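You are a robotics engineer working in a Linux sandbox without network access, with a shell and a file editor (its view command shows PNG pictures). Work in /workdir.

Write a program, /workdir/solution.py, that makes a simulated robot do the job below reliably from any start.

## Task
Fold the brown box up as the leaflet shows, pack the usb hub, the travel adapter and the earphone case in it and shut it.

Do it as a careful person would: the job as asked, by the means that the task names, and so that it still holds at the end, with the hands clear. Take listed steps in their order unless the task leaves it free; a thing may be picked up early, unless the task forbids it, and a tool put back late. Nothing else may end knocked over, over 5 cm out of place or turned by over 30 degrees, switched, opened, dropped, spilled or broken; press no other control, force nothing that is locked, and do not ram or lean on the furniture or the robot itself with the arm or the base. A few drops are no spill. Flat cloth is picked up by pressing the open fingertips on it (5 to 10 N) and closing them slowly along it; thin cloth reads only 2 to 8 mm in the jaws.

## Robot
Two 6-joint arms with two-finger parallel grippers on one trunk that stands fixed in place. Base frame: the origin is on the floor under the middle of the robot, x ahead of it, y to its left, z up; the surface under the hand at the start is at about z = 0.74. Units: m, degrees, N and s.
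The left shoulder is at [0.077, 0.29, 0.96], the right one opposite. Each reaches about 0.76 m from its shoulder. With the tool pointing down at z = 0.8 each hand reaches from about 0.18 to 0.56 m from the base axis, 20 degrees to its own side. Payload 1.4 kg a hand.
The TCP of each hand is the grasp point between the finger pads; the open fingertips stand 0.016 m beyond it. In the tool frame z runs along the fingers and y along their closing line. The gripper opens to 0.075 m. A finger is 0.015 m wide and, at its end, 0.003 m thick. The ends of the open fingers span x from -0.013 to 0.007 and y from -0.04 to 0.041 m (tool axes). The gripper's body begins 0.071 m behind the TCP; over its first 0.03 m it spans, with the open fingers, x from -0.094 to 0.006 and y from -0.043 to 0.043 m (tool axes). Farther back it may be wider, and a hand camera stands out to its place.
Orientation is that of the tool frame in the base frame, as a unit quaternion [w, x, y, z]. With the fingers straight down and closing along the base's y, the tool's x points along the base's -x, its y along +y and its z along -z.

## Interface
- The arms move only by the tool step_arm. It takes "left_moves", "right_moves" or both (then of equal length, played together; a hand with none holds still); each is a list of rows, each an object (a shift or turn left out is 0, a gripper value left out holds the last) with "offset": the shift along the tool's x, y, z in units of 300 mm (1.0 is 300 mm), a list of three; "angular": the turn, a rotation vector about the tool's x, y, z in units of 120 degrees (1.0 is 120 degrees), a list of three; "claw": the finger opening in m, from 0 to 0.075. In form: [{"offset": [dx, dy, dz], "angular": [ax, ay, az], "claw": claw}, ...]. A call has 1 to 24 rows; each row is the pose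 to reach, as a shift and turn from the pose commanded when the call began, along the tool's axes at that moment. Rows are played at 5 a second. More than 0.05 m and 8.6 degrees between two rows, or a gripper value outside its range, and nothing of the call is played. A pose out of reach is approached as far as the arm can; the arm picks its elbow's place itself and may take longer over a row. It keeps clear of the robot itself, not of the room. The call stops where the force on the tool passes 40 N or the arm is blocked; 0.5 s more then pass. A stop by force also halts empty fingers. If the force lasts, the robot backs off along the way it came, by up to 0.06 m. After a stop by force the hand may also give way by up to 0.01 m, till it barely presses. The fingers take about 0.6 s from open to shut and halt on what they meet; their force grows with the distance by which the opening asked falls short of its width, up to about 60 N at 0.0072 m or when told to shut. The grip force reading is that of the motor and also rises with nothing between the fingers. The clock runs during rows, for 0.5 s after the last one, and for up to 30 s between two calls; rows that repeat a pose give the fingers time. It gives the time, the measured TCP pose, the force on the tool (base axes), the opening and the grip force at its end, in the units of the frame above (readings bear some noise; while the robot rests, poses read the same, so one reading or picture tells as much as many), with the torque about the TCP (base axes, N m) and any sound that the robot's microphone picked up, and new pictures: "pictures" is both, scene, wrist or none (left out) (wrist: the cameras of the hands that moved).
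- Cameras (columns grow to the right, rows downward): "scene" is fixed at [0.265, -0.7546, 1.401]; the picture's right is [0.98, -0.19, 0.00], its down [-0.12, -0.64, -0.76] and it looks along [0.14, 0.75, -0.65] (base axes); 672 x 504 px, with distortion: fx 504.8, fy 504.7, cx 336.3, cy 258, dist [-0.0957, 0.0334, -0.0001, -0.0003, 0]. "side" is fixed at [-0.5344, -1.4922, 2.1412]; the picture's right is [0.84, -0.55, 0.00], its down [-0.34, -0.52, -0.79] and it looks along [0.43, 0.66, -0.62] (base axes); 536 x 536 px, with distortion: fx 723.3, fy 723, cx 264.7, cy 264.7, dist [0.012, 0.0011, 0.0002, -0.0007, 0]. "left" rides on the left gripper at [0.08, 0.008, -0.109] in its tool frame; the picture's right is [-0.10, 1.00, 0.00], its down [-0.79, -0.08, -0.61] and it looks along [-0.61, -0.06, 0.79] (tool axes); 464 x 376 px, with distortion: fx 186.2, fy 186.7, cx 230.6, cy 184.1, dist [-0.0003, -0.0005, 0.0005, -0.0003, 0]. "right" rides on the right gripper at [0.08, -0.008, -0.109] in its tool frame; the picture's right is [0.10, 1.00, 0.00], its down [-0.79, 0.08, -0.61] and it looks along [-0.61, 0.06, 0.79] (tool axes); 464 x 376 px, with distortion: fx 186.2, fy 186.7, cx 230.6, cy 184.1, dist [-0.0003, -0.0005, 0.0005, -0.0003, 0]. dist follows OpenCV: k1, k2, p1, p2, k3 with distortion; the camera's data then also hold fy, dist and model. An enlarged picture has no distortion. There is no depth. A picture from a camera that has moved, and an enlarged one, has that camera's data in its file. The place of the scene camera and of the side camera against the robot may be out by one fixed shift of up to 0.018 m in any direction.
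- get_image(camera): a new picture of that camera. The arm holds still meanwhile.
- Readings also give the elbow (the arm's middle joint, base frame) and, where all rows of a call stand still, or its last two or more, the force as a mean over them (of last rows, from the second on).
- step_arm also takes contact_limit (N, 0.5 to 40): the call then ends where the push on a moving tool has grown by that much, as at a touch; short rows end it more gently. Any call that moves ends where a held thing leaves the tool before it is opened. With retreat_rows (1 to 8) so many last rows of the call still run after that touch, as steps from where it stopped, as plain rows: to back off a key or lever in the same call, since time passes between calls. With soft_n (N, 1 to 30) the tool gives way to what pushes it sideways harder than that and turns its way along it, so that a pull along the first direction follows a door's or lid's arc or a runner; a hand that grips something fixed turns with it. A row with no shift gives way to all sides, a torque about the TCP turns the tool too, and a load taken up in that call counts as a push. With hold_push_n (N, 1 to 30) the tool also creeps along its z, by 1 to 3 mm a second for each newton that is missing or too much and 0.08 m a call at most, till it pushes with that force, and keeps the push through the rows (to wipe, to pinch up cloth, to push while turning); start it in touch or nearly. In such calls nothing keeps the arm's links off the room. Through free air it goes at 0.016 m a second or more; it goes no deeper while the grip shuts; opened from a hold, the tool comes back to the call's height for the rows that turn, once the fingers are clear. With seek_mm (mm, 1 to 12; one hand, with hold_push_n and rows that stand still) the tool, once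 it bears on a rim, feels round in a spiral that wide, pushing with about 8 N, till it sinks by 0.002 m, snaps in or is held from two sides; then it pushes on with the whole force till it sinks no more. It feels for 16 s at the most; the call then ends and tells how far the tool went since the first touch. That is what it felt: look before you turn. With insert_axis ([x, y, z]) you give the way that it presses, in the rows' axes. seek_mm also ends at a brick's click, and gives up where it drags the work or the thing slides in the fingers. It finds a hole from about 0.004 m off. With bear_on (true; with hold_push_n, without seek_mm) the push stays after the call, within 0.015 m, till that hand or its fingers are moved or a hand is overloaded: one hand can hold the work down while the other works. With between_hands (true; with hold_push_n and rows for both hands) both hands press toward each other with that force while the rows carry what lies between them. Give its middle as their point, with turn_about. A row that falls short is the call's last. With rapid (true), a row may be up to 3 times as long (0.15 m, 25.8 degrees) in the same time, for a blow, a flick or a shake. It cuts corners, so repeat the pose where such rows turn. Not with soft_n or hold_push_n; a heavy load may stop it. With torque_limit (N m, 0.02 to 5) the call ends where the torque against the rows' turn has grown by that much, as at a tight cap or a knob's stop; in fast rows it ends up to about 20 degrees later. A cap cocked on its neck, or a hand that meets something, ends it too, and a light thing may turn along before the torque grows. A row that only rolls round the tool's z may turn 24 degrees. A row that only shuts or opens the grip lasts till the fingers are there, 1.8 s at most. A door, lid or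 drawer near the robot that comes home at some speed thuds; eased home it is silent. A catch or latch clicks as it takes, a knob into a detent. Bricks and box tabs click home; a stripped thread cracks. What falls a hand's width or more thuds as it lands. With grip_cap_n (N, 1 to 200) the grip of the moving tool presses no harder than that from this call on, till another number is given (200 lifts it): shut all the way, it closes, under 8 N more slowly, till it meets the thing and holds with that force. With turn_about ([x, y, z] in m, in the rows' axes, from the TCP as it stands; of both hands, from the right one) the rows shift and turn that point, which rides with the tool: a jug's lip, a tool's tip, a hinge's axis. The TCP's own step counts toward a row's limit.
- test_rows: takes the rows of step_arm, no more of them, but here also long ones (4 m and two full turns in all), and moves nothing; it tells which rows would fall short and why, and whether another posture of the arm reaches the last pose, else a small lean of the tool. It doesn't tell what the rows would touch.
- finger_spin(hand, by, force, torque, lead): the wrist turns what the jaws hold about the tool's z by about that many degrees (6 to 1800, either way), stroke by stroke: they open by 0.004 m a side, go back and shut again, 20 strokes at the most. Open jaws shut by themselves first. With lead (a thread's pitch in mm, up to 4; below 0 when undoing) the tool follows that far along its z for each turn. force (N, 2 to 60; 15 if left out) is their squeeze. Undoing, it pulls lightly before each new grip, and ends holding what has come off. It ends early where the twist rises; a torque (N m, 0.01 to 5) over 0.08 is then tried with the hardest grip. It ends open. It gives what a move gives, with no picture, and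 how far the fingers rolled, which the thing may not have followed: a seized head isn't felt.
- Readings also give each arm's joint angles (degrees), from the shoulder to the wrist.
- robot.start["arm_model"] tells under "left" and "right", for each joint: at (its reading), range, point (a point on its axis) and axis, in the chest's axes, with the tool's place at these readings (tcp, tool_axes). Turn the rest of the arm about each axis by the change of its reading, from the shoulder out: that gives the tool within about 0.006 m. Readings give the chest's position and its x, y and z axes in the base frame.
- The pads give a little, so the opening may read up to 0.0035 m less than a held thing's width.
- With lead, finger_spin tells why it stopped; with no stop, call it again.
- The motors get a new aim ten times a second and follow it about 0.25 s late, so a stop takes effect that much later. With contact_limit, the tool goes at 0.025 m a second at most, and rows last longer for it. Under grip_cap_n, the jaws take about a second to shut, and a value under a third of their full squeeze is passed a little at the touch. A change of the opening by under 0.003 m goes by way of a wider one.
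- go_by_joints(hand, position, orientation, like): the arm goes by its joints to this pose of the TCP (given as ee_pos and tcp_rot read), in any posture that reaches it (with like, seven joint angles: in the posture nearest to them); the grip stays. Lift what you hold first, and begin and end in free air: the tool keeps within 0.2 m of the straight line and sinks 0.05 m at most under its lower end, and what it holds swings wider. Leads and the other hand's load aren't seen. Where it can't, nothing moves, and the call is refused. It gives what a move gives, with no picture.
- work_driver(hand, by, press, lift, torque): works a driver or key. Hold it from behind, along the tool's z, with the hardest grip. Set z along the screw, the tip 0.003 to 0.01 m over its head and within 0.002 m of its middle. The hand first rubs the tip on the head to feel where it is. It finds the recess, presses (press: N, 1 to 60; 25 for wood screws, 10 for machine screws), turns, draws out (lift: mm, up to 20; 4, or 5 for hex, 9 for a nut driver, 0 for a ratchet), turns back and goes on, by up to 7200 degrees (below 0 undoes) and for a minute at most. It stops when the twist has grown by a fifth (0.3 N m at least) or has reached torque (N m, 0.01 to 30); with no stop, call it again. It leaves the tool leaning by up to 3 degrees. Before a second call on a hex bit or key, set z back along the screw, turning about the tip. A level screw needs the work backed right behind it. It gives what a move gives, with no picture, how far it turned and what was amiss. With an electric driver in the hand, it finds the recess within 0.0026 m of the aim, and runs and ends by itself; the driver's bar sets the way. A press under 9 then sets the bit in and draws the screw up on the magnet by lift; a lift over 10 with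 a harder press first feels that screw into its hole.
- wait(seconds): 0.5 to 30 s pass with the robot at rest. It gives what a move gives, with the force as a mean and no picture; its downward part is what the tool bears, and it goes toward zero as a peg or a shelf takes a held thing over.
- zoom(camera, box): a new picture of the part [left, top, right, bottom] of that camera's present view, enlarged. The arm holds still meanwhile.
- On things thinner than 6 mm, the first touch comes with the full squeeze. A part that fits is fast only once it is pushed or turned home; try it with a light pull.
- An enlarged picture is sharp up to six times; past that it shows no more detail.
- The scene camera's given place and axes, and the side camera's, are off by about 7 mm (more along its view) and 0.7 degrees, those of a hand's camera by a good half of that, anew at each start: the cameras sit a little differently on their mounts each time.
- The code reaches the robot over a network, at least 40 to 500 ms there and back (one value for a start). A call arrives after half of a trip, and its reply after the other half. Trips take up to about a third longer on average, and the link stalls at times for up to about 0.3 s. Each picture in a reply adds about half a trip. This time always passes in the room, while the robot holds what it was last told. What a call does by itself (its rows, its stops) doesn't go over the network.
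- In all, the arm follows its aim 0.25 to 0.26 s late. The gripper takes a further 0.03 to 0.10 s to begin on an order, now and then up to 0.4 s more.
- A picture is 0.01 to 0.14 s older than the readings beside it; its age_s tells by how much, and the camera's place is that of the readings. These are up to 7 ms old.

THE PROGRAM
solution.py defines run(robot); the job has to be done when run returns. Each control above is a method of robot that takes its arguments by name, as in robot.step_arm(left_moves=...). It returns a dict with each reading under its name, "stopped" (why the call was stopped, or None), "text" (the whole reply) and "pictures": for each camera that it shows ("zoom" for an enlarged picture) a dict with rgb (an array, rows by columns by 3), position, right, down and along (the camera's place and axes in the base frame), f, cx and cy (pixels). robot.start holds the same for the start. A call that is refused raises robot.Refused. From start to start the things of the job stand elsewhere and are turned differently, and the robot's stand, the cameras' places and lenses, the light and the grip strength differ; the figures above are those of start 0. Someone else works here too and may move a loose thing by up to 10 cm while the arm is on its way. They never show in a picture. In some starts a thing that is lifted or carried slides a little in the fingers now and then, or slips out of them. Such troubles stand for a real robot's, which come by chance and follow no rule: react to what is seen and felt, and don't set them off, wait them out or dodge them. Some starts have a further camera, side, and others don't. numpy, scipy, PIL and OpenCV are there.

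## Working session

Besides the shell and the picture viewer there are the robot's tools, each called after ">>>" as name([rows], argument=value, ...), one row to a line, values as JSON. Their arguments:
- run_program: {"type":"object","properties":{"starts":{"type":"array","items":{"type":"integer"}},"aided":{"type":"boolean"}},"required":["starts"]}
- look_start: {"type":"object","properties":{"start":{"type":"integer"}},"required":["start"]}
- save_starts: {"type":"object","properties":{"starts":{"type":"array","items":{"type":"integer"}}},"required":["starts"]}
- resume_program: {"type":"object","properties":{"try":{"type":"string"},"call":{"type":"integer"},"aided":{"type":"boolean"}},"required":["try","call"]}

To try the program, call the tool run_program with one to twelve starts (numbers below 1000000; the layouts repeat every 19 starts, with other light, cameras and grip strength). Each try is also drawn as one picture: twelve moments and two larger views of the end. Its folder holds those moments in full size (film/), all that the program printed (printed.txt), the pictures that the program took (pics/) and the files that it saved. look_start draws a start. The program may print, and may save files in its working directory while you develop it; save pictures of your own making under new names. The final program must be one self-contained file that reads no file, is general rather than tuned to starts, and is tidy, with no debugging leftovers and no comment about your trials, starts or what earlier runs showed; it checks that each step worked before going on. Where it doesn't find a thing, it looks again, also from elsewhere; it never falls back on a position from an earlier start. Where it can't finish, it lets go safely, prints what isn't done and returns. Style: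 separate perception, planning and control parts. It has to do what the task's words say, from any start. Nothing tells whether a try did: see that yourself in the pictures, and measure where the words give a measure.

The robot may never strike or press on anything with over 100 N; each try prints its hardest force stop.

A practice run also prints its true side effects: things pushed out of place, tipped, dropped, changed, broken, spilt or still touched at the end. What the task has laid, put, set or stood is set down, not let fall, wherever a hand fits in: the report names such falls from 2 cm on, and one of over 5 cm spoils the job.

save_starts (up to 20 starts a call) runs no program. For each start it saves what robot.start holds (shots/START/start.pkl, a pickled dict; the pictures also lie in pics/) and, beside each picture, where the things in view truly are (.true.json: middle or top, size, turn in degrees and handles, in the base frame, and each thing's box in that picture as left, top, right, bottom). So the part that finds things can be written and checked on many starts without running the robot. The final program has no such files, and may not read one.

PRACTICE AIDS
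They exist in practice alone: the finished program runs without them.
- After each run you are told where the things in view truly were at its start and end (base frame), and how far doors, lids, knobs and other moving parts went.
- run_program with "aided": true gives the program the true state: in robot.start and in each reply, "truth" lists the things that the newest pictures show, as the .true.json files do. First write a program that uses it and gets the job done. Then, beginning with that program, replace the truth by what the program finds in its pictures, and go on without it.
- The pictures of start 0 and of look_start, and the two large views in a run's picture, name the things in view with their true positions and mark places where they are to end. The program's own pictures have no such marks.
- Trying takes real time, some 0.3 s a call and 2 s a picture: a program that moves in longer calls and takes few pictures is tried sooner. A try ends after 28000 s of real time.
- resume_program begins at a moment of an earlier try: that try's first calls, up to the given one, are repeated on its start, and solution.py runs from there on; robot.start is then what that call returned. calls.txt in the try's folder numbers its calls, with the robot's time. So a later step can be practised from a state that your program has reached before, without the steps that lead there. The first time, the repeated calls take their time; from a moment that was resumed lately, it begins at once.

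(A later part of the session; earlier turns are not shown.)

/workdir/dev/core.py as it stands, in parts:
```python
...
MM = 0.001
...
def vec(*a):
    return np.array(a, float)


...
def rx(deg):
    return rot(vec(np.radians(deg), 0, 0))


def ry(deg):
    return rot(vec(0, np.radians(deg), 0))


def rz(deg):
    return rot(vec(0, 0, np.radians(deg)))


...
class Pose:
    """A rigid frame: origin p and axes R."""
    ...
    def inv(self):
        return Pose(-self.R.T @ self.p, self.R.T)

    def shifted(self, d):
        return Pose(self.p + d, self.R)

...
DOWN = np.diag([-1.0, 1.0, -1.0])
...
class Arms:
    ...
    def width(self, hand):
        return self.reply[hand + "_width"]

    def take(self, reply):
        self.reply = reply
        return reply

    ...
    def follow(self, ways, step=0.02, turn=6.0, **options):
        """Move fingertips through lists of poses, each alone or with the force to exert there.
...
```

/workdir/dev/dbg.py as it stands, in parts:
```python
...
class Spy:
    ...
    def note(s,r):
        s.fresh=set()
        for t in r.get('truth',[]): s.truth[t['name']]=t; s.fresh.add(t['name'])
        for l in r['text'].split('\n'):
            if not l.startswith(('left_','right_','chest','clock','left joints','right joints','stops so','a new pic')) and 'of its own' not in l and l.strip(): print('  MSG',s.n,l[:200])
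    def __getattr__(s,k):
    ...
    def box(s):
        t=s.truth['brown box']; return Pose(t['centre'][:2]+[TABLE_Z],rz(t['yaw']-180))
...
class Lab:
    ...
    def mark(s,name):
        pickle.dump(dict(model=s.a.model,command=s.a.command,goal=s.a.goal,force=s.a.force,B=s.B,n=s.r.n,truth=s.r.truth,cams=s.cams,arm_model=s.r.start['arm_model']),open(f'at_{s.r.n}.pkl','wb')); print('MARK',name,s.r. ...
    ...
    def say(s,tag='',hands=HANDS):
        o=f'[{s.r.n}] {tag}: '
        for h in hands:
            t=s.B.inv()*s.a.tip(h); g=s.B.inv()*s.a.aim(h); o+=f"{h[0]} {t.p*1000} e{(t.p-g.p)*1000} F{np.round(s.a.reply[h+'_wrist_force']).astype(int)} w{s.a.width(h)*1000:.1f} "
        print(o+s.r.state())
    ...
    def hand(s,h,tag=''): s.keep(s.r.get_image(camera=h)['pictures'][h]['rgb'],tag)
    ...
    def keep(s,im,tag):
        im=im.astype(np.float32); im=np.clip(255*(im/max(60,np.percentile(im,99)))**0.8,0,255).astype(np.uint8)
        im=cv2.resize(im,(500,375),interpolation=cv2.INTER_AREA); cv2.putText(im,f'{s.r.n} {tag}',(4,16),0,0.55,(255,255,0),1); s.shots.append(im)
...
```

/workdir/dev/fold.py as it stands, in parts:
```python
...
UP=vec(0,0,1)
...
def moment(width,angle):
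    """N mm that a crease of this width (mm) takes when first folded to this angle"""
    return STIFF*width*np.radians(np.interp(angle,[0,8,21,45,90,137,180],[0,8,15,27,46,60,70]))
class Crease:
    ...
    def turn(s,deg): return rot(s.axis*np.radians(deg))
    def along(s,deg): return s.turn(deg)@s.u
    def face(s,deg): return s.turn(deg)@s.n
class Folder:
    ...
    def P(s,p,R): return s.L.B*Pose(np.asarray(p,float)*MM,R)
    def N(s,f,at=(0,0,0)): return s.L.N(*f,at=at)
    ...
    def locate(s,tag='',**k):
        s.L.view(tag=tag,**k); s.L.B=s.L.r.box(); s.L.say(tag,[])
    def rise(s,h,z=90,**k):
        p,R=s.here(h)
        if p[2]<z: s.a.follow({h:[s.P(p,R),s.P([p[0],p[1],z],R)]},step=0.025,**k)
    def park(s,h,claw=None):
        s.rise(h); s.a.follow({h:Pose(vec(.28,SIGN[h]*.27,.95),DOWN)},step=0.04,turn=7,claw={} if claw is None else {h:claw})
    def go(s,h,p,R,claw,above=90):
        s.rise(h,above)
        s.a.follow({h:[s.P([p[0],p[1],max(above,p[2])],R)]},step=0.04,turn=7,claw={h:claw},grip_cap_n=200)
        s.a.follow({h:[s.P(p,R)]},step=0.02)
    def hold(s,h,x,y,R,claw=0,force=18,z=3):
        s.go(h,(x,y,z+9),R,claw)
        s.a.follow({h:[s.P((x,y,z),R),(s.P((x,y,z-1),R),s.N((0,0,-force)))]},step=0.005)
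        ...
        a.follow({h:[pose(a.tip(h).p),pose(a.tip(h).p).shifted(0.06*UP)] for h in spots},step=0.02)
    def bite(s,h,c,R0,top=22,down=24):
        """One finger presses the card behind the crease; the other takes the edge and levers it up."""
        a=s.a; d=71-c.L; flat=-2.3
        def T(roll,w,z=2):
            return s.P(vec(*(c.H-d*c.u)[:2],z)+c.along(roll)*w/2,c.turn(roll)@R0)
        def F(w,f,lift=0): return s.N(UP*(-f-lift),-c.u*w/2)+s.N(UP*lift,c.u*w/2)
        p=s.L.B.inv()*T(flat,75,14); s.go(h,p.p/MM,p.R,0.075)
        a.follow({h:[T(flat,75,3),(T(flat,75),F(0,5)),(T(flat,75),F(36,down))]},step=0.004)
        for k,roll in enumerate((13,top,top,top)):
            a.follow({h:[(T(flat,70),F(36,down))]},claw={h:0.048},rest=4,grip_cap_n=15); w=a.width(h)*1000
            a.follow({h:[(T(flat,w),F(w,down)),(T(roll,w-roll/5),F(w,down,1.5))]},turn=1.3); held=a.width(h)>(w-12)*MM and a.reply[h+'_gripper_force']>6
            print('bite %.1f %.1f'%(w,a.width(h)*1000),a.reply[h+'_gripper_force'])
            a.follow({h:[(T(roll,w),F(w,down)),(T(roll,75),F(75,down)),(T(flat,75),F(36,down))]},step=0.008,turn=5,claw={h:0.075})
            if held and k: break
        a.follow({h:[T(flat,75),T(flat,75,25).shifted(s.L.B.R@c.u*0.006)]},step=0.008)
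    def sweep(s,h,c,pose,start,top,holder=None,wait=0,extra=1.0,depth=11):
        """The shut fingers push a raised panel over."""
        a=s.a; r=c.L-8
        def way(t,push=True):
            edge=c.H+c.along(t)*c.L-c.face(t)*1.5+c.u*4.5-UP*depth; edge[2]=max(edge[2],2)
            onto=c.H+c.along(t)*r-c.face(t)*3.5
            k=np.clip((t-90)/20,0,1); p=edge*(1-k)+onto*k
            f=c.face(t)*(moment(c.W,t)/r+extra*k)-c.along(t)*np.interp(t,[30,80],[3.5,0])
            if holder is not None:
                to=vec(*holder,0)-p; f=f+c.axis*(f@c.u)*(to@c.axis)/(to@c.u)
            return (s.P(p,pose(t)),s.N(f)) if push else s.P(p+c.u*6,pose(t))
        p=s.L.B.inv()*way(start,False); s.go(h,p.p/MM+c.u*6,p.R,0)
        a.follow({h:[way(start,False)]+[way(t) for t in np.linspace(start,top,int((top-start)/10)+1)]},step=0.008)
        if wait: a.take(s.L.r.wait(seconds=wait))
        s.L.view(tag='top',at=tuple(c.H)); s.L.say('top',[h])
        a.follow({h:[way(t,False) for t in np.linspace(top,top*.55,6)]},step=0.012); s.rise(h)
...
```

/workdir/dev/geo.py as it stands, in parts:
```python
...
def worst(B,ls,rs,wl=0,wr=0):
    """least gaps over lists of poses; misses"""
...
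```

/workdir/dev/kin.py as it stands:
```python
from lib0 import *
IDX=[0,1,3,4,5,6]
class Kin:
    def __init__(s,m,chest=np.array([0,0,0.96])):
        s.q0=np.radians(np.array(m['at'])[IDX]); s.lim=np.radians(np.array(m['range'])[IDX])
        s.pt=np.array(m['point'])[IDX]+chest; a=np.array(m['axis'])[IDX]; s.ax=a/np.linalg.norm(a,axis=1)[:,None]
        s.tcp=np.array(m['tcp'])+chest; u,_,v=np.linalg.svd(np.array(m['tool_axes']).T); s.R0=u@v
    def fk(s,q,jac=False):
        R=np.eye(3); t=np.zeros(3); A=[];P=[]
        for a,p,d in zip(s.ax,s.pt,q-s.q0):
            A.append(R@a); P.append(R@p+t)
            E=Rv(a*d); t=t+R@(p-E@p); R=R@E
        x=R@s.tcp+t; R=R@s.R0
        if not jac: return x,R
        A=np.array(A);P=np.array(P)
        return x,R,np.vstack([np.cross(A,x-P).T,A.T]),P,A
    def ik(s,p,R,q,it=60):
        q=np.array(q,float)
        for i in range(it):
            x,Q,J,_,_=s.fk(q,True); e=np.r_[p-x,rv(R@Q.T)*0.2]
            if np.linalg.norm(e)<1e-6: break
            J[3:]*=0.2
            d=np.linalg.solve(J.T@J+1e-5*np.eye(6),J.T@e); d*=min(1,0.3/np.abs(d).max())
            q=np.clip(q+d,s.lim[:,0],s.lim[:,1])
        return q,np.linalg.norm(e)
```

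```bash
cd /workdir; cat dev/geo.py; cat dev/vis.py; cat dev/mkcal.py; cat dev/ctl.py | head -100; ls runs | tail -8; cat runs/040_start0/printed.txt | head -40
```

```text
from core import *
import pickle
SP=np.array([(0,0,0,-5,7,1,1),(0,-10,0,-28,13,1,1),(0,-35,6,-50,14,1,1),(0,-65,8,-60,12,1,1),(0,-92,8,-63,10,1,1),(0,-5,10,-62,17,1,1),(0,-10,30,-88,20,1,0),(0,0,0,-120,32,0,0),(0,0,0,-160,32,0,0),(0,55,0,-125,8,0,0),(0,90,0,-130,17,0,0),(0,-45,0,-100,20,0,0),
 (1,0,0,0,33,0,0),(1,0,0,36,33,0,0),(2,0,0,0,45,0,0),(2,35,0,0,35,0,0),(3,0,0,0,45,0,0),(3,-60,0,0,35,0,0),(3,-120,0,0,35,0,0)],float)
_m=SP[:,5]>0
REAL=(np.r_[SP[:,0],SP[_m,0]].astype(int),np.r_[SP[:,1:4],SP[_m,1:4]*[1,-1,1]],np.r_[SP[:,4],SP[_m,4]],np.r_[SP[:,6],-SP[_m,6]])
*FIT,BODY=pickle.load(open('/workdir/dev/spheres.pkl','rb'))
def frames(m,q):
    tcp,p,a=m.chain(q); u=unit(p[3]-p[2])
    return [tcp*TIP,Pose(p[5],np.c_[a[4],cross(a[5],a[4]),a[5]]),Pose(p[4],np.c_[a[4],a[3],cross(a[4],a[3])]),Pose(p[3],np.c_[u,a[3],cross(u,a[3])])]
def balls(F,w,S):
    l,C,r,j=S; C=C+np.outer(j*w*500,vec(0,1,0))
    return np.array([F[k].p*1000+F[k].R@c for k,c in zip(l,C)]),r
def clearance(M,q,w):
    """real gap, fitted gap, body gap left, right (mm)"""
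    F={h:frames(M[h],q[h]) for h in HANDS}; o=[]
    for S in (REAL,FIT):
        (a,r),(b,_)=[balls(F[h],w[h],S) for h in HANDS]
        o.append((np.linalg.norm(a[:,None]-b[None],axis=-1)-r[:,None]-r[None]).min())
    for c in (a,b):
        dx=c[:,0]-BODY[0]; dz=np.maximum(BODY[1]-c[:,2],c[:,2]-BODY[2])
        o.append((np.where((dx>0)&(dz>0),np.hypot(dx,dz),np.maximum(dx,dz))-r).min())
    return np.array(o)
_s=pickle.load(open('/workdir/shots/0/start.pkl','rb'))
M0={h:ArmModel(_s['arm_model'][h],vec(0,0,.96)) for h in HANDS}
def check(B,l,r,wl=0,wr=0):
    q={};s=''
    for h,p in zip(HANDS,(l,r)):
        q[h],e=M0[h].solve(B*Pose(vec(*p[:3])*MM,p[3]),HOME_JOINTS,margin=0.05)
        s+=f"{h[0]} {np.degrees(q[h]).astype(int)}{' MISS %.0f'%(e*1000) if e>1e-3 else ''} "
    return s+str(clearance(M0,q,{'left':wl,'right':wr}).astype(int))
def worst(B,ls,rs,wl=0,wr=0):
    """least gaps over lists of poses; misses"""
    Q={};miss=0
    for h,ps in zip(HANDS,(ls,rs)):
        Q[h]=[]
        for p in ps:
            q,e=M0[h].solve(B*Pose(vec(*p[:3])*MM,p[3]),HOME_JOINTS,margin=0.05); Q[h].append(q); miss=max(miss,e)
    n=max(len(ls),len(rs))
    c=np.min([clearance(M0,{h:Q[h][min(i,len(Q[h])-1)] for h in HANDS},{'left':wl,'right':wr}) for i in range(n)],0)
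    return f"{c.astype(int)}{' MISS %.0f'%(miss*1000) if miss>1e-3 else ''}"
from ctl import *
import cv2
HALF=[(0,192.3),(27.3,192.3),(29,195.2),(60,195.2),(61.5,192.3),(75.3,192.3),(78.5,138),(82.3,137.6),(82.3,88),(84.3,88),(84.3,142.2),(120,142.2),(129.7,122.4),(129.7,83.3),(131.5,83.3),(131.5,-83.3),(129.7,-83.3),(129.7,-120.5),(119.7,-140.6),(84,-140.6),(84,-83.3),(81,-83.3),(81,-137.4),(77.2,-137.4),(77.2,-143),(84.6,-144.6),(94.1,-150.7),(103.4,-160.9),(111.6,-174.4),(118.8,-189.8),(118.8,-275.6),(77.3,-290.7),(77.2,-298.6),(71.5,-299),(60,-340.8),(0,-340.8)]
OUT=A(HALF+[(-x,y) for x,y in HALF[::-1]][1:])/1000
def samples(step=0.004):
    P=[];N=[];E=[]
    for k,(a,b) in enumerate(zip(OUT[:-1],OUT[1:])):
        L=np.linalg.norm(b-a)
        if L<0.009: continue
        m=(a+b)/2
        if 0.08<abs(m[0])<0.086 and abs(a[0]-b[0])<0.001: continue
        d=(b-a)/L; n=max(1,int((L-0.004)/step))
        for i in range(n):
            P.append(a+d*(0.002+(L-0.004)*(i+.5)/n)); N.append([-d[1],d[0]]); E.append(k)
    P=A(P);N=A(N)
    return np.c_[P,np.full(len(P),0.003)],np.c_[N,np.zeros(len(N))],A(E)
SP,SN,SE=samples()
def cam_of(p): return A(p['position'],float),ortho(np.c_[p['right'],p['down'],p['along']])
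def ortho(R):
    u,_,v=np.linalg.svd(R); return u@v
def pix(p,c,R,P):
    Q=(P-c)@R; z=np.maximum(Q[...,2],1e-3); x=Q[...,0]/z; y=Q[...,1]/z
    if 'dist' in p:
        k1,k2,p1,p2,k3=p['dist']; r=np.minimum(x*x+y*y,3); g=1+k1*r+k2*r*r+k3*r**3
        x,y=x*g+2*p1*x*y+p2*(r+2*x*x),y*g+p1*(r+2*y*y)+2*p2*x*y
    return np.stack([p['cx']+p['f']*x,p['cy']+p.get('fy',p['f'])*y],-1)
def feats(rgb):
    f=cv2.GaussianBlur(rgb.astype(np.float32),(0,0),0.7)
    return f
def find_edges(f,uv,n,rad):
    t=np.arange(-rad-3,rad+3.01,0.5,dtype=np.float32)
    g=(uv[:,None]+n[:,None]*t[None,:,None]).astype(np.float32)
    h,w=f.shape[:2]; ok=(g[...,0]>0)&(g[...,0]<w-1)&(g[...,1]>0)&(g[...,1]<h-1)
    v=cv2.remap(f,g[...,0],g[...,1],cv2.INTER_LINEAR)
    s=v.sum(-1)+10; br=(v[...,0]-v[...,2])/s
    k=6
    ins=br[:,:-2*k]; out=br[:,2*k:]
    good=(ins>0.12)&(ins<0.36)&(out<0.02)&ok[:,:-2*k]&ok[:,2*k:]
    F=v[...,0]-0.85*v[...,2]
    gr=(F[:,k-2:-k-2]-F[:,k+2:-k+2])/s[:,:-2*k]
    sc=np.where(good,gr*(1-0.3*np.abs(t[k:-k])/rad),0); j=sc.argmax(1); i=np.arange(len(j))
    val=sc[i,j]>0.04
    W=F[i[:,None],j[:,None]+np.arange(2*k+1)]
    fr=np.clip((W-W[:,-2:].mean(1,keepdims=True))/(W[:,:2].mean(1,keepdims=True)-W[:,-2:].mean(1,keepdims=True)+1e-6),-0.2,1.2)
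    d=t[j]-0.25+fr.sum(1)*0.5
    return d,val
def fit_cam(p,c,R,B,rads=(30,20,12,6,3,2,2)):
    f=feats(p['rgb']); P=SP@B[1].T+B[0]; N=SN@B[1].T; T=np.cross([0,0,1],N)
    for rad in rads:
        uv=pix(p,c,R,P); t=pix(p,c,R,P+T*1e-3)-uv; t/=np.linalg.norm(t,axis=1)[:,None]+1e-9
        n=np.c_[-t[:,1],t[:,0]]; n*=np.sign(((pix(p,c,R,P+N*1e-3)-uv)*n).sum(1))[:,None]
        d,ok=find_edges(f,uv,n,rad); ok&=((P-c)@R[:,2])>0.03
        if ok.sum()<10: return None
        m=uv+n*d[:,None]
        for it in range(4):
            u=pix(p,c,R,P); r=((m-u)*n).sum(1)[ok]
            J=np.stack([((pix(p,c+e[:3],Rv(e[3:])@R,P)-u)*n).sum(1)[ok]/1e-5 for e in np.eye(6)*1e-5],1)
            w=1/(1+(r/max(0.4,rad/4))**2)
            H=J.T@(J*w[:,None]); x=np.linalg.solve(H+np.diag([1e4]*3+[1e2]*3)*rad,J.T@(w*r))
            c=c+x[:3]; R=Rv(x[3:])@R
    return dict(c=c,R=R,H=H,r=r,ok=ok,m=m,n=n)
def draw(p,c,R,B,fit=None,k=2):
    im=cv2.resize(np.clip((p['rgb']/255.)**0.7*255,0,255).astype(np.uint8),None,fx=k,fy=k,interpolation=cv2.INTER_CUBIC)
    for u in pix(p,c,R,SP@B[1].T+B[0]):
        if np.abs(u).max()<3000: cv2.circle(im,tuple(np.round((u+.5)*k-.5).astype(int)),1,(255,0,0),-1)
    if fit:
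        for u in fit['m'][fit['ok']]: cv2.circle(im,tuple(np.round((u+.5)*k-.5).astype(int)),1,(0,255,0),-1)
    return im
def boxof(r):
    t=[x for x in r['truth'] if x['name']=='brown box'][0]
    return A(t['centre'][:2]+[0.74]),Rz(t['yaw']-180)
from core import *
import pickle
np.set_printoptions(precision=2,suppress=True,linewidth=200)
D=pickle.load(open('cal.pkl','rb'))
out={}
for run,st in (('007_start0',0),('007_start4',4)):
  s=pickle.load(open(f'../shots/{st}/start.pkl','rb'))
  for h in HANDS:
    m=ArmModel(s['arm_model'][h],vec(0,0,.96)); M=[];C=[]
    for r,p,F,c in D[run,h]:
        C.append(Pose(p['position'],nearest_rotation(np.c_[p['right'],p['down'],p['along']])))
        M.append(Pose(r[h+'_ee_pos'],from_quat(r[h+'_tcp_rot'])).inv()*C[-1])
    m.mount=Pose(np.mean([x.p for x in M],0),nearest_rotation(np.mean([x.R for x in M],0)))
    dat=[]
    for (r,p,F,c),cam in zip(D[run,h],C):
        q=m.solve(cam*m.mount.inv(),c[h][1],m.read_tcp)[0]
        if np.abs(q-c[h][1]).max()>0.1: continue
        q=q-Arms.PLAY*np.clip((c[h][0]-q)/(0.6*Arms.LAG_UP),-1,1)
        dat.append((q,F,np.linalg.cholesky(np.linalg.inv(np.linalg.inv(F['H'])*0.3**2+np.diag([0.0003**2]*3+[0.001**2]*3))).T))
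    def res(x):
        o=[]
        for q,F,L in dat:
            c=m.camera(q,x); o.append(L@np.r_[F['c']-c.p,rotvec(F['R']@c.R.T)])
        return np.concatenate(o+[x/m.PRIOR])
    x=m.errors.copy()
    for it in range(4):
        r=res(x); J=np.stack([(res(x+e)-r)/1e-6 for e in np.eye(len(x))*1e-6],1); x-=np.linalg.lstsq(J,r,rcond=None)[0]
    m.errors=x; q=np.radians(np.array(s[h+'_joint angles'])[JOINTS])
    print(run,h,(res(x)**2).sum()/2,x/m.PRIOR,'start tcp err',(m.true_tcp(q).p-m.read_tcp(q).p)*1000,'cam',x[18:21]*1000,np.sqrt(np.diag(np.linalg.inv(J.T@J)))[18:21]*1000)
    out[st,h]=(x,m.mount)
pickle.dump(out,open('calib.pkl','wb'))
from kin import *
A=np.array
HANDS=('left','right')
LAGP=np.radians([0.45,1.25,0.95,1.2,1.2,0.87]); LAGN=np.radians([0.5,1.55,1.1,1.3,1.1,0.87])
def proj(p,P):
    Q=P-p['position']; z=Q@p['along']
    return np.stack([p['cx']+p['f']*(Q@p['right'])/z,p['cy']+p.get('fy',p['f'])*(Q@p['down'])/z],-1)
class Ctl:
    def __init__(s,robot,model=None):
        s.r=robot; s.last=robot.start; s.log=[]
        s.K={h:Kin((model or robot.start['arm_model'])[h]) for h in HANDS}
        s.qc={h:s.q(h) for h in HANDS}; s.qg={h:s.q(h) for h in HANDS}
    def pose(s,h): return A(s.last[h+'_ee_pos']),q2R(s.last[h+'_tcp_rot'])
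    def q(s,h):
        q=np.radians(A(s.last[h+'_joint angles'])[IDX])
        return s.K[h].ik(*s.pose(h),q)[0]
    def rec(s,r,tag):
        if 'left_ee_pos' in r: s.last=r
        s.log.append((tag,{h:(s.qc[h].copy(),s.qg[h].copy()) for h in HANDS},r)); return r
    def sync(s,r,tag):
        s.last=r
        if r['stopped']:
            print('STOP',r['stopped'])
            for h in HANDS:
                if h in r['stopped'] or 'hand)' not in r['stopped']: s.qc[h]=s.q(h); s.qg[h]=s.q(h)
        for l in r['text'].split('\n'):
            if not l.startswith(('left_','right_','chest','clock','left joints','right joints','stop')): print('  MSG',l)
        return s.rec(r,tag)
    def anchor(s,h):
        q=s.q(h); p,R=s.K[h].fk(q)
        r=s.r.go_by_joints(hand=h,position=p.tolist(),orientation=R2q(R)); s.qc[h]=q; s.qg[h]=q
        return s.sync(r,'anchor')
    def comp(s,h,Q,free=True):
        qa=s.q(h) if free else s.qg[h].copy(); qc=s.qc[h].copy(); out=[]
        for k,q in enumerate(Q):
            e=q-qa; mv=np.abs(e)>np.radians(0.12)
            lag=np.where(e>0,LAGP,-LAGN)
            if k==0: out.append(np.where(mv,qa+0.9*lag,qc))
            qc=np.where(mv,q+lag,qc); qa=np.where(mv,q,qa); out.append(qc)
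        return out
    def play(s,Q,claw={},hold=1,free=True,**k):
        C={h:s.comp(h,Q[h],free) for h in Q}
        n=max(len(c) for c in C.values())+hold
        for h in C: C[h]+= [C[h][-1]]*(n-len(C[h]))
        seq=[{h:s.qc[h] for h in C}]
        for i in range(n):
            m=1
            for h in C:
                p0,R0=s.K[h].fk(seq[-1][h]); p1,R1=s.K[h].fk(C[h][i])
                m=max(m,int(np.ceil(np.linalg.norm(p1-p0)/0.045)),int(np.ceil(np.degrees(np.linalg.norm(rv(R0.T@R1)))/8)))
            a=seq[-1]
            for j in range(1,m+1): seq.append({h:a[h]+(C[h][i]-a[h])*j/m for h in C})
        seq=seq[1:]
        for h in Q: s.qg[h]=Q[h][-1]
        for i in range(0,len(seq),24):
            a={}
            for h in C:
                p0,R0=s.K[h].fk(s.qc[h]); rows=[]
                for st in seq[i:i+24]:
                    p,R=s.K[h].fk(st[h])
                    row={'offset':(R0.T@(p-p0)/0.3).tolist(),'angular':(np.degrees(rv(R0.T@R))/120).tolist()}
                    if h in claw: row['claw']=claw[h]
                    rows.append(row)
                a[h+'_moves']=rows
            kk=dict(k)
            if i+24<len(seq): kk.pop('pictures',None)
            r=s.r.step_arm(**a,**kk)
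            for h in C: s.qc[h]=seq[i:i+24][-1][h]
            s.sync(r,'move')
            if r['stopped']: break
        return r
    def jmove(s,G,step=5,**k):
        n=max(1,max(int(np.ceil(np.abs(G[h]-s.qg[h]).max()/np.radians(step))) for h in G))
        return s.play({h:[s.qg[h]+(G[h]-s.qg[h])*(i+1)/n for i in range(n)] for h in G},**k)
    def line(s,G,step=0.02,ang=5,**k):
        P={h:s.K[h].fk(s.qg[h]) for h in G}; n=1
        for h,(p,R) in G.items():
            n=max(n,int(np.ceil(np.linalg.norm(p-P[h][0])/step)),int(np.ceil(np.degrees(np.linalg.norm(rv(P[h][1].T@R)))/ang)))
        Q={}
        for h,(p,R) in G.items():
            q=s.qg[h]; Q[h]=[]; p0,R0=P[h]
            for i in range(1,n+1):
                q,e=s.K[h].ik(p0+(A(p)-p0)*i/n,R0@Rv(rv(R0.T@R)*i/n),q); Q[h].append(q)
                if e>1e-3: print('IK',h,i,e)
        return s.play(Q,**k)
    def show(s,h,tag=''):
        p,R=s.pose(h); c,Rc=s.K[h].fk(s.qg[h])
        print(tag,h,'t',s.last['clock'],'p',p,'err mm',np.round((p-c)*1000,1),'q',np.round(np.degrees(s.q(h)-s.qg[h]),1),'F',s.last[h+'_wrist_force'],'w',s.last[h+'_width'])
    def zoom(s,cam,box): return s.rec(s.r.zoom(camera=cam,box=[float(x) for x in box]),'zoom')['pictures']['zoom']
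    def img(s,cam): return s.rec(s.r.get_image(camera=cam),'img')['pictures'][cam]
    def save(s): pickle.dump(s.log,open('log.pkl','wb'))
033_start0
034_start0
035_start0
036_start0
037_start0
038_start0
039_start0
040_start0
bite 67.8 65.3 11.6
bite 66.6 49.3 3.3
bite 49.1 48.7 0.0
  MSG 71 stopped in row 15 (left hand): the held thing left the tool; the commanded pose is now the measured one
 File "/workdir/dev/fold.py", line 60, in bite
    a.follow({h:[(T(flat,w),F(w,down)),(T(roll,w-roll/5),F(w,down,1.5))]},turn=1.3); held=a.width(h)>(w-12)*MM and a.reply[h+'_gripper_force']>6
    ~~~~~~~~^^^^^^^^^^^^^^^^^^^^^^^^^^^^^^^^^^^^^^^^^^^^^^^^^^^^^^^^^^^^^^^^^^^^^^^
  File "/workdir/dev/core.py", line 305, in follow
    self.play({h: p[1:] for h, p in paths.items()}, forces, **options)
    ~~~~~~~~~^^^^^^^^^^^^^^^^^^^^^^^^^^^^^^^^^^^^^^^^^^^^^^^^^^^^^^^^^
  File "/workdir/dev/core.py", line 281, in play
    raise Trouble(reply["stopped"] or "a pose is out of reach")
core.Trouble: stopped in row 15 (left hand): the held thing left the tool; the commanded pose is now the measured one
```

View /workdir/start0/pics/000_scene.png

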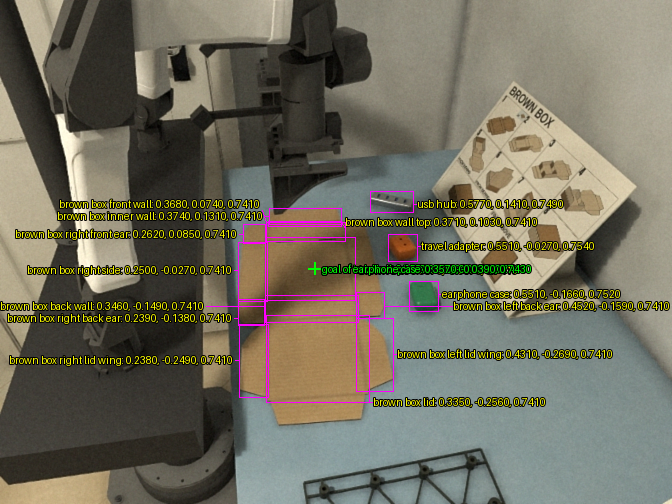

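```bash
cd /workdir; python3 -c "
import json
d=json.load(open('shots/0/pics/000_scene.true.json'))
for k,v in d.items():
    if k!='things': print(k,v)
for t in d['things']: print(json.dumps(t)[:420])
"; ls pics | head -50; ls runs/040_start0; tail -5 runs/040_start0/calls.txt | cut -c1-250
```

```text
time_s 0.0
{"name": "brown box", "centre": [0.357, -0.037, 0.741], "size": [0.163, 0.173, 0.003], "yaw": 174.0, "tilt": 0, "foot_top_z": [0.74, 0.743], "box": [265, 237, 355, 300]}
{"name": "usb hub", "centre": [0.577, 0.141, 0.749], "size": [0.095, 0.032, 0.018], "yaw": -31.0, "tilt": 0, "foot_top_z": [0.74, 0.758], "box": [370, 191, 413, 212]}
{"name": "brown box inside", "top": [0.357, -0.039, 0.743], "size": [0.136, 0.136], "yaw": 174.0}
{"name": "travel adapter", "centre": [0.551, -0.027, 0.754], "size": [0.052, 0.04, 0.028], "yaw": 99.0, "tilt": 0, "foot_top_z": [0.74, 0.768], "box": [388, 234, 417, 261]}
{"name": "earphone case", "centre": [0.551, -0.166, 0.752], "size": [0.062, 0.044, 0.024], "yaw": 84.0, "tilt": 0, "foot_top_z": [0.74, 0.764], "box": [409, 281, 438, 311]}
{"name": "brown box right front ear", "centre": [0.262, 0.085, 0.741], "handles": [[0.268, 0.107, 0.741]], "moves": "turns", "axis": [0.99, -0.1, 0.0], "pivot": [0.258, 0.056, 0.741], "now": -0.0, "shut_open": [90.0, 0.0], "box": [243, 224, 265, 243]}
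{"name": "brown box back wall", "centre": [0.346, -0.149, 0.741], "moves": "turns", "axis": [-0.99, 0.1, 0.0], "pivot": [0.348, -0.124, 0.741], "now": -0.0, "shut_open": [90.0, 0.0], "box": [265, 295, 358, 322]}
{"name": "brown box inner wall", "centre": [0.374, 0.131, 0.741], "handles": [[0.376, 0.148, 0.741]], "moves": "turns", "axis": [0.99, -0.1, 0.0], "pivot": [0.372, 0.106, 0.741], "now": -0.0, "shut_open": [90.0, 0.0], "box": [269, 208, 341, 224]}
{"name": "brown box wall top", "centre": [0.371, 0.103, 0.741], "moves": "turns", "axis": [0.99, -0.1, 0.0], "pivot": [0.371, 0.1, 0.741], "now": -0.0, "shut_open": [90.0, 0.0], "box": [268, 221, 341, 226]}
{"name": "brown box right back ear", "centre": [0.239, -0.138, 0.741], "handles": [[0.241, -0.16, 0.741]], "moves": "turns", "axis": [-0.99, 0.1, 0.0], "pivot": [0.241, -0.109, 0.741], "now": 0.0, "shut_open": [90.0, 0.0], "box": [238, 299, 264, 325]}
{"name": "brown box front wall", "centre": [0.368, 0.074, 0.741], "moves": "turns", "axis": [0.99, -0.1, 0.0], "pivot": [0.366, 0.049, 0.741], "now": -0.0, "shut_open": [90.0, 0.0], "box": [266, 222, 345, 241]}
{"name": "brown box lid", "centre": [0.335, -0.256, 0.741], "moves": "turns", "axis": [-0.99, 0.1, 0.0], "pivot": [0.343, -0.174, 0.741], "now": 0.0, "shut_open": [90.0, 0.0], "box": [266, 315, 369, 402]}
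{"name": "brown box right lid wing", "centre": [0.238, -0.249, 0.741], "handles": [[0.222, -0.259, 0.741]], "moves": "turns", "axis": [0.1, 0.99, 0.0], "pivot": [0.258, -0.248, 0.741], "now": 0.0, "shut_open": [90.0, 0.0], "box": [239, 324, 268, 397]}
{"name": "brown box right side", "centre": [0.25, -0.027, 0.741], "moves": "turns", "axis": [0.1, 0.99, 0.0], "pivot": [0.276, -0.029, 0.741], "now": -0.0, "shut_open": [90.0, 0.0], "box": [238, 242, 267, 301]}
{"name": "brown box left back ear", "centre": [0.452, -0.159, 0.741], "handles": [[0.44, -0.18, 0.741]], "moves": "turns", "axis": [-0.99, 0.1, 0.0], "pivot": [0.456, -0.131, 0.741], "now": 0.0, "shut_open": [90.0, 0.0], "box": [356, 292, 384, 318]}
{"name": "brown box left lid wing", "centre": [0.431, -0.269, 0.741], "handles": [[0.445, -0.282, 0.741]], "moves": "turns", "axis": [-0.1, -0.99, 0.0], "pivot": [0.412, -0.263, 0.741], "now": 0.0, "shut_open": [90.0, 0.0], "box": [356, 318, 393, 391]}
a.png
last.png
sheet0.png
sheet1.png
sheet2.png
sheet3.png
z0.png
z1.png
calls.txt
film
film.png
printed.txt
solution.py
68 166.3 s step_arm
69 169.0 s step_arm
70 170.8 s step_arm
71 174.4 s step_arm
72 175.3 s go_by_joints
```

```bash
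cd /workdir/dev; cat > t.py <<'E'
from geo import *
B=Pose(vec(.395,.05,.74),rz(0))
for k in (-1,1):
  for w in (30,):
    for ly,side in ((60,0),(60,-10),(40,-10)):
      for hx,hy,hl,hyaw in ((-k*55,-40,30,90+20*k),(-k*55,-60,35,90+20*k),(-k*30,-70,40,90+20*k),(0,-70,40,90)):
        ls=[]
        for t in (0,30,60,90,135):
            x=k*(81.5+50*np.cos(np.radians(t))-w/2); z=50*np.sin(np.radians(t))
            ls.append((x,ly,z,ry(k*6)@rx(side)@rz(-90)@DOWN))
        print(k,w,ly,side,(hx,hy,hl,hyaw),worst(B,ls,[(hx,hy,2,rx(hl)@rz(hyaw)@DOWN)],wl=w/1000))
E
python3 t.py
```

```text
-1 30 60 0 (55, -40, 30, 70) [ 12  17  26 214]
-1 30 60 0 (55, -60, 35, 70) [ 40  45  26 214]
-1 30 60 0 (30, -70, 40, 70) [ 44  54  26 189]
-1 30 60 0 (0, -70, 40, 90) [ -6  29  26 150]
-1 30 60 -10 (55, -40, 30, 70) [ 41  32  25 214]
-1 30 60 -10 (55, -60, 35, 70) [ 63  57  25 214]
-1 30 60 -10 (30, -70, 40, 70) [ 54  58  25 189]
-1 30 60 -10 (0, -70, 40, 90) [  2  50  25 150]
-1 30 40 -10 (55, -40, 30, 70) [ 21  22  25 214]
-1 30 40 -10 (55, -60, 35, 70) [ 47  40  25 214]
-1 30 40 -10 (30, -70, 40, 70) [ 47  43  25 189]
-1 30 40 -10 (0, -70, 40, 90) [ -9  31  25 150]
1 30 60 0 (-55, -40, 30, 110) [ 28  28 190  81] MISS 78
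1 30 60 0 (-55, -60, 35, 110) [ 48  50 190  81] MISS 78
1 30 60 0 (-30, -70, 40, 110) [ 44  50 190 106] MISS 78
1 30 60 0 (0, -70, 40, 90) [ -6  31 190 150] MISS 78
1 30 60 -10 (-55, -40, 30, 110) [ 41  37 191  81]
1 30 60 -10 (-55, -60, 35, 110) [ 63  52 191  81]
1 30 60 -10 (-30, -70, 40, 110) [ 54  56 191 106]
1 30 60 -10 (0, -70, 40, 90) [  2  50 191 150]
1 30 40 -10 (-55, -40, 30, 110) [ 30  25 191  81] MISS 19
1 30 40 -10 (-55, -60, 35, 110) [ 47  41 191  81] MISS 19
1 30 40 -10 (-30, -70, 40, 110) [ 47  38 191 106] MISS 19
1 30 40 -10 (0, -70, 40, 90) [ -9  30 191 150] MISS 19
```

```bash
cd /workdir/dev; cat >> fold.py <<'E'
    def lift(s,h,c,R,top,w=30,press=6,wait=0,looks=()):
        """The outer finger's pad takes the edge of a flat panel by friction and carries it over."""
        a=s.a; inward=R[:,1]*np.sign(-R[:,1]@c.u)
        def way(t,push=1.0,off=0):
            depth=np.interp(t,[0,10,55,85],[0,1,2,10])
            edge=c.H+c.along(t)*c.L-c.face(t)*1.5-UP*depth
            onto=c.H+c.along(t)*(c.L-10)-c.face(t)*1.5
            k=np.clip((t-75)/20,0,1); p=edge*(1-k)+onto*k+c.u*off
            f=c.face(t)*(moment(c.W,t)/(c.L-10*k)+k)-c.along(t)*np.interp(t,[45,75],[press,0])
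            return (s.P(p+inward*w/2,R),s.N(f*push,-inward*w/2))
        p=s.L.B.inv()*way(0,0,9)[0]; s.go(h,p.p/MM+UP*8,R,w*MM)
        a.follow({h:[way(0,0,9)[0],(way(0,0,7)[0],s.N(-UP*2,-inward*w/2)),(way(0)[0],s.N(-UP*2-c.u*2,-inward*w/2)),(way(0)[0],s.N(-UP*1-c.u*(press+1),-inward*w/2))]},step=0.004)
        s.L.say('at edge',[h]); t0=0
        for t1 in list(looks)+[top]:
            a.follow({h:[way(t) for t in np.linspace(t0,t1,int((t1-t0)/5)+1)]},step=0.008); t0=t1
            if t1==top and wait: a.take(s.L.r.wait(seconds=wait))
            s.L.hand(h,'%d'%t1); s.L.say('%d'%t1,[h])
        a.follow({h:[way(t,0,2) for t in np.linspace(top,top*.58,6)]},step=0.012); s.rise(h)
E
cat > exp.py <<'E'
from fold import *
@guarded
def run(robot,keep):
    L=Lab(robot,resume='/workdir/runs/034_start0/at_56.pkl'); keep.append(L); a=L.a; F=Folder(L)
    k=-1; c=Crease((k*81.5,55,1.5),(k,0,0),50,167); R=ry(k*8)@rx(-6)@rz(-90)@DOWN
    F.go('left',(k*125,55,50),R,0.03)
    F.hold('right',-k*50,-55,rx(35)@rz(90+20*k)@DOWN); L.mark('held')
    F.lift('left',c,R,132,looks=(10,25,50,80),wait=15)
    F.park('right'); F.locate('side'); L.mark('near')
E
```

```text
(no output)
```

>>> resume_program(try="034_start0", call=56, aided=true)

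```text
start 0: the program ran to its end; ended at 192 s after 26 calls; force stops 0; side effects: none; picture: runs/041_start0/film.png
truly, at the start (base frame, m): brown box middle [0.357, -0.037, 0.741], turned 174.0 degrees; usb hub middle [0.577, 0.141, 0.749], turned -31.0 degrees; brown box inside top [0.357, -0.039, 0.743], turned 174.0 degrees; travel adapter middle [0.551, -0.027, 0.754], turned 99.0 degrees; earphone case middle [0.551, -0.166, 0.752], turned 84.0 degrees; brown box right front ear middle [0.262, 0.085, 0.741], turned to -0.0 degrees (shut 90.0, open 0.0); brown box back wall middle [0.346, -0.149, 0.741], turned to -0.0 degrees (shut 90.0, open 0.0); brown box inner wall middle [0.374, 0.131, 0.741], turned to -0.0 degrees (shut 90.0, open 0.0); brown box wall top middle [0.371, 0.103, 0.741], turned to -0.0 degrees (shut 90.0, open 0.0); brown box right back ear middle [0.239, -0.138, 0.741], turned to 0.0 degrees (shut 90.0, open 0.0); brown box front wall middle [0.368, 0.074, 0.741], turned to -0.0 degrees (shut 90.0, open 0.0); brown box lid middle [0.335, -0.256, 0.741], turned to 0.0 degrees (shut 90.0, open 0.0); brown box right lid wing middle [0.238, -0.249, 0.741], turned to 0.0 degrees (shut 90.0, open 0.0); brown box right side middle [0.25, -0.027, 0.741], turned to -0.0 degrees (shut 90.0, open 0.0); brown box left back ear middle [0.452, -0.159, 0.741], turned to 0.0 degrees (shut 90.0, open 0.0); brown box left lid wing middle [0.431, -0.269, 0.741], turned to 0.0 degrees (shut 90.0, open 0.0)
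truly, at the end (base frame, m): brown box middle [0.397, 0.049, 0.741], turned 180.0 degrees; usb hub middle [0.577, 0.141, 0.749], turned -31.0 degrees; brown box inside top [0.397, 0.047, 0.743], turned 180.0 degrees; travel adapter middle [0.551, -0.027, 0.754], turned 99.0 degrees; earphone case middle [0.551, -0.166, 0.752], turned 84.0 degrees; brown box right side middle [0.289, 0.05, 0.742], turned to 1.2 degrees (shut 90.0, open 0.0); brown box right front ear middle [0.29, 0.162, 0.742], turned to 0.1 degrees (shut 90.0, open 0.0); brown box front wall middle [0.397, 0.161, 0.742], turned to 0.1 degrees (shut 90.0, open 0.0); brown box wall top middle [0.398, 0.19, 0.742], turned to 0.4 degrees (shut 90.0, open 0.0); brown box inner wall middle [0.398, 0.219, 0.742], turned to -0.0 degrees (shut 90.0, open 0.0); brown box left side middle [0.483, 0.048, 0.767], turned to 80.0 degrees (shut 90.0, open 0.0); brown box right back ear middle [0.289, -0.062, 0.742], turned to 0.3 degrees (shut 90.0, open 0.0); brown box left front ear middle [0.484, 0.161, 0.767], turned to -1.2 degrees (shut 90.0, open 0.0); brown box back wall middle [0.396, -0.063, 0.742], turned to 0.2 degrees (shut 90.0, open 0.0); brown box left back ear middle [0.482, -0.063, 0.767], turned to -1.2 degrees (shut 90.0, open 0.0); brown box right lid wing middle [0.298, -0.173, 0.742], turned to 0.2 degrees (shut 90.0, open 0.0)
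truly, parts that move: brown box right front ear turns from 90 (shut) to 0 (open) degrees: -0 at the start, -0 to 0.1 on the way, 0.1 at the end; brown box back wall turns from 90 (shut) to 0 (open) degrees: -0 at the start, -0 to 0.2 on the way, 0.2 at the end; brown box inner wall turns from 90 (shut) to 0 (open) degrees: -0 at the start, -0 to -0 on the way, -0 at the end; brown box wall top turns from 90 (shut) to 0 (open) degrees: -0 at the start, -0 to 0.4 on the way, 0.4 at the end; brown box right back ear turns from 90 (shut) to 0 (open) degrees: 0 at the start, 0 to 0.3 on the way, 0.3 at the end; brown box front wall turns from 90 (shut) to 0 (open) degrees: -0 at the start, -0 to 0.1 on the way, 0.1 at the end; brown box lid turns from 90 (shut) to 0 (open) degrees: 0 at the start, -0.2 to 0 on the way, -0.2 at the end; brown box right lid wing turns from 90 (shut) to 0 (open) degrees: 0 at the start, 0 to 0.2 on the way, 0.2 at the end
MARK held 62
[66] at edge: l [-114.8   56.3    1.6] e[ 1.8  1.3 -0.4] F[-6  3  1] w30.4 box [0.396, 0.049, 0.741] 0 tilt 0 Ls=80 Lbe=-1
  MSG 68 taken
[68] 10: l [-85.6  39.5  21.9] e[ 30.6 -15.5  12.2] F[ 0 -1 -1] w30.0 box [0.397, 0.049, 0.741] 0 tilt 0 Rs=1 Ls=80 Lbe=-1
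  MSG 70 taken
[70] 25: l [-80.   37.9  31. ] e[ 32.6 -17.1   9. ] F[ 0  0 -2] w30.0 box [0.397, 0.049, 0.741] 0 tilt 0 Rs=1 Ls=80 Lbe=-1
  MSG 72 taken
[72] 50: l [-73.6  46.7  43.6] e[26.4 -8.3  4.6] F[ 0  0 -1] w30.0 box [0.397, 0.049, 0.741] 0 tilt 0 Rs=1 Ls=80 Lbe=-1
  MSG 74 taken
[74] 80: l [-54.9  48.7  50.4] e[21.4 -6.3  6.8] F[-1  1  0] w30.0 box [0.397, 0.049, 0.741] 0 tilt 0 Rs=1 Ls=80 Lbe=-1
  MSG 77 taken
[77] 132: l [-12.7  50.3  38. ] e[28.3 -4.7  3.7] F[-1  1  1] w30.0 box [0.397, 0.049, 0.741] 0 tilt 0 Rs=1 Ls=80 Lfe=-1 Lbe=-1
[82] side: box [0.397, 0.049, 0.741] 0 tilt 0 Rs=1 Ls=80 Lfe=-1 Lbe=-1
MARK near 82
```

```bash
cd /workdir/dev; python3 - <<'E'
s=open('fold.py').read()
i=s.index("    def bite("); j=s.index("    def sweep(")
s=s[:i]+'''    def bite(s,h,c,R0,rolls=(15,),down=24):
        """One finger presses the card behind the crease; the other takes the edge and levers it up."""
        a=s.a; d=71-c.L; flat=-2.3
        def T(roll,w,z=2):
            return s.P(vec(*(c.H-d*c.u)[:2],z)+c.along(roll)*w/2,c.turn(roll)@R0)
        def F(w,f,lift=0): return s.N(UP*(-f-lift),-c.u*w/2)+s.N(UP*lift,c.u*w/2)
        p=s.L.B.inv()*T(flat,75,14); s.go(h,p.p/MM,p.R,0.075)
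        for roll in rolls:
            a.follow({h:[T(flat,75,3),(T(flat,75),F(0,5)),(T(flat,75),F(36,down))]},step=0.004)
            try:
                a.follow({h:[(T(flat,70),F(36,down))]},claw={h:0.048},rest=4,grip_cap_n=15); w=a.width(h)*1000
                a.follow({h:[(T(flat,w),F(w,down)),(T(roll,w-roll/5),F(w,down,1.5))]},turn=1.3,rest=5)
                print('bite %.1f %.1f'%(w,a.width(h)*1000),a.reply[h+'_gripper_force'])
                a.follow({h:[(T(roll,w),F(w,down)),(T(roll,75),F(75,down/2))]},step=0.008,turn=5,claw={h:0.075})
            except Trouble as e:
                if 'left the tool' not in str(e): raise
            a.follow({h:[T(roll,75),T(flat,75,14).shifted(s.L.B.R@c.u*0.002)]},step=0.008,claw={h:0.075})
'''+s[j:]
i=s.index("    def lift(")
s=s[:i]+'''    def lift(s,h,c,R,top,w=45,press=4,wait=0,looks=()):
        """The outer finger's pad takes the raised edge of a panel by friction and carries it over."""
        a=s.a; inward=R[:,1]*np.sign(-R[:,1]@c.u)
        def way(t,push=1.0,off=0):
            edge=c.H+c.along(t)*c.L-c.face(t)*1.5-UP*8; edge[2]=max(edge[2],0)
            onto=c.H+c.along(t)*(c.L-10)-c.face(t)*1.5
            k=np.clip((t-75)/20,0,1); p=edge*(1-k)+onto*k+c.u*off
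            f=c.face(t)*(moment(c.W,t)/(c.L-10*k)+k)-c.along(t)*np.interp(t,[45,75],[press,0])
            return (s.P(p+inward*w/2,R),s.N(f*push,-inward*w/2))
        p=s.L.B.inv()*way(0,0,9)[0]; s.go(h,p.p/MM+UP*8,R,w*MM)
        a.follow({h:[way(0,0,9)[0],(way(0,0,7)[0],s.N(-UP*1,-inward*w/2)),(way(0)[0],s.N(-UP*1-c.u*1,-inward*w/2)),(way(0)[0],s.N(-UP*1-c.u*(press+1),-inward*w/2))]},step=0.004)
        s.L.say('at edge',[h]); t0=8
        for t1 in list(looks)+[top]:
            a.follow({h:[way(t) for t in np.linspace(t0,t1,int((t1-t0)/5)+1)]},step=0.008); t0=t1
            if t1==top and wait: a.take(s.L.r.wait(seconds=wait))
            s.L.hand(h,'%d'%t1); s.L.say('%d'%t1,[h])
        a.follow({h:[way(t,0,2) for t in np.linspace(top,top*.58,6)]},step=0.012); s.rise(h)
'''
open('fold.py','w').write(s)
s=open('dbg.py').read()
s=s.replace("'a new pic'))","'a new pic','taken'))")
open('dbg.py','w').write(s)
E
cat > exp.py <<'E'
from fold import *
@guarded
def run(robot,keep):
    L=Lab(robot,resume='/workdir/runs/034_start0/at_56.pkl'); keep.append(L); a=L.a; F=Folder(L)
    k=-1; c=Crease((k*81.5,50,1.5),(k,0,0),50,167); R=ry(k*8)@rx(-10)@rz(-90)@DOWN
    F.bite('left',c,rz(-90)@DOWN); F.rise('left',60); L.hand('left'); L.B=L.r.box(); L.say('bitten',[])
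    F.go('left',(k*125,55,50),R,0.045)
    F.hold('right',-k*50,-55,rx(35)@rz(90+20*k)@DOWN); L.mark('held')
    F.lift('left',c,R,132,looks=(15,30,50,80),wait=15)
    F.park('right'); F.locate('side'); L.mark('near')
E
```

```text
(no output)
```

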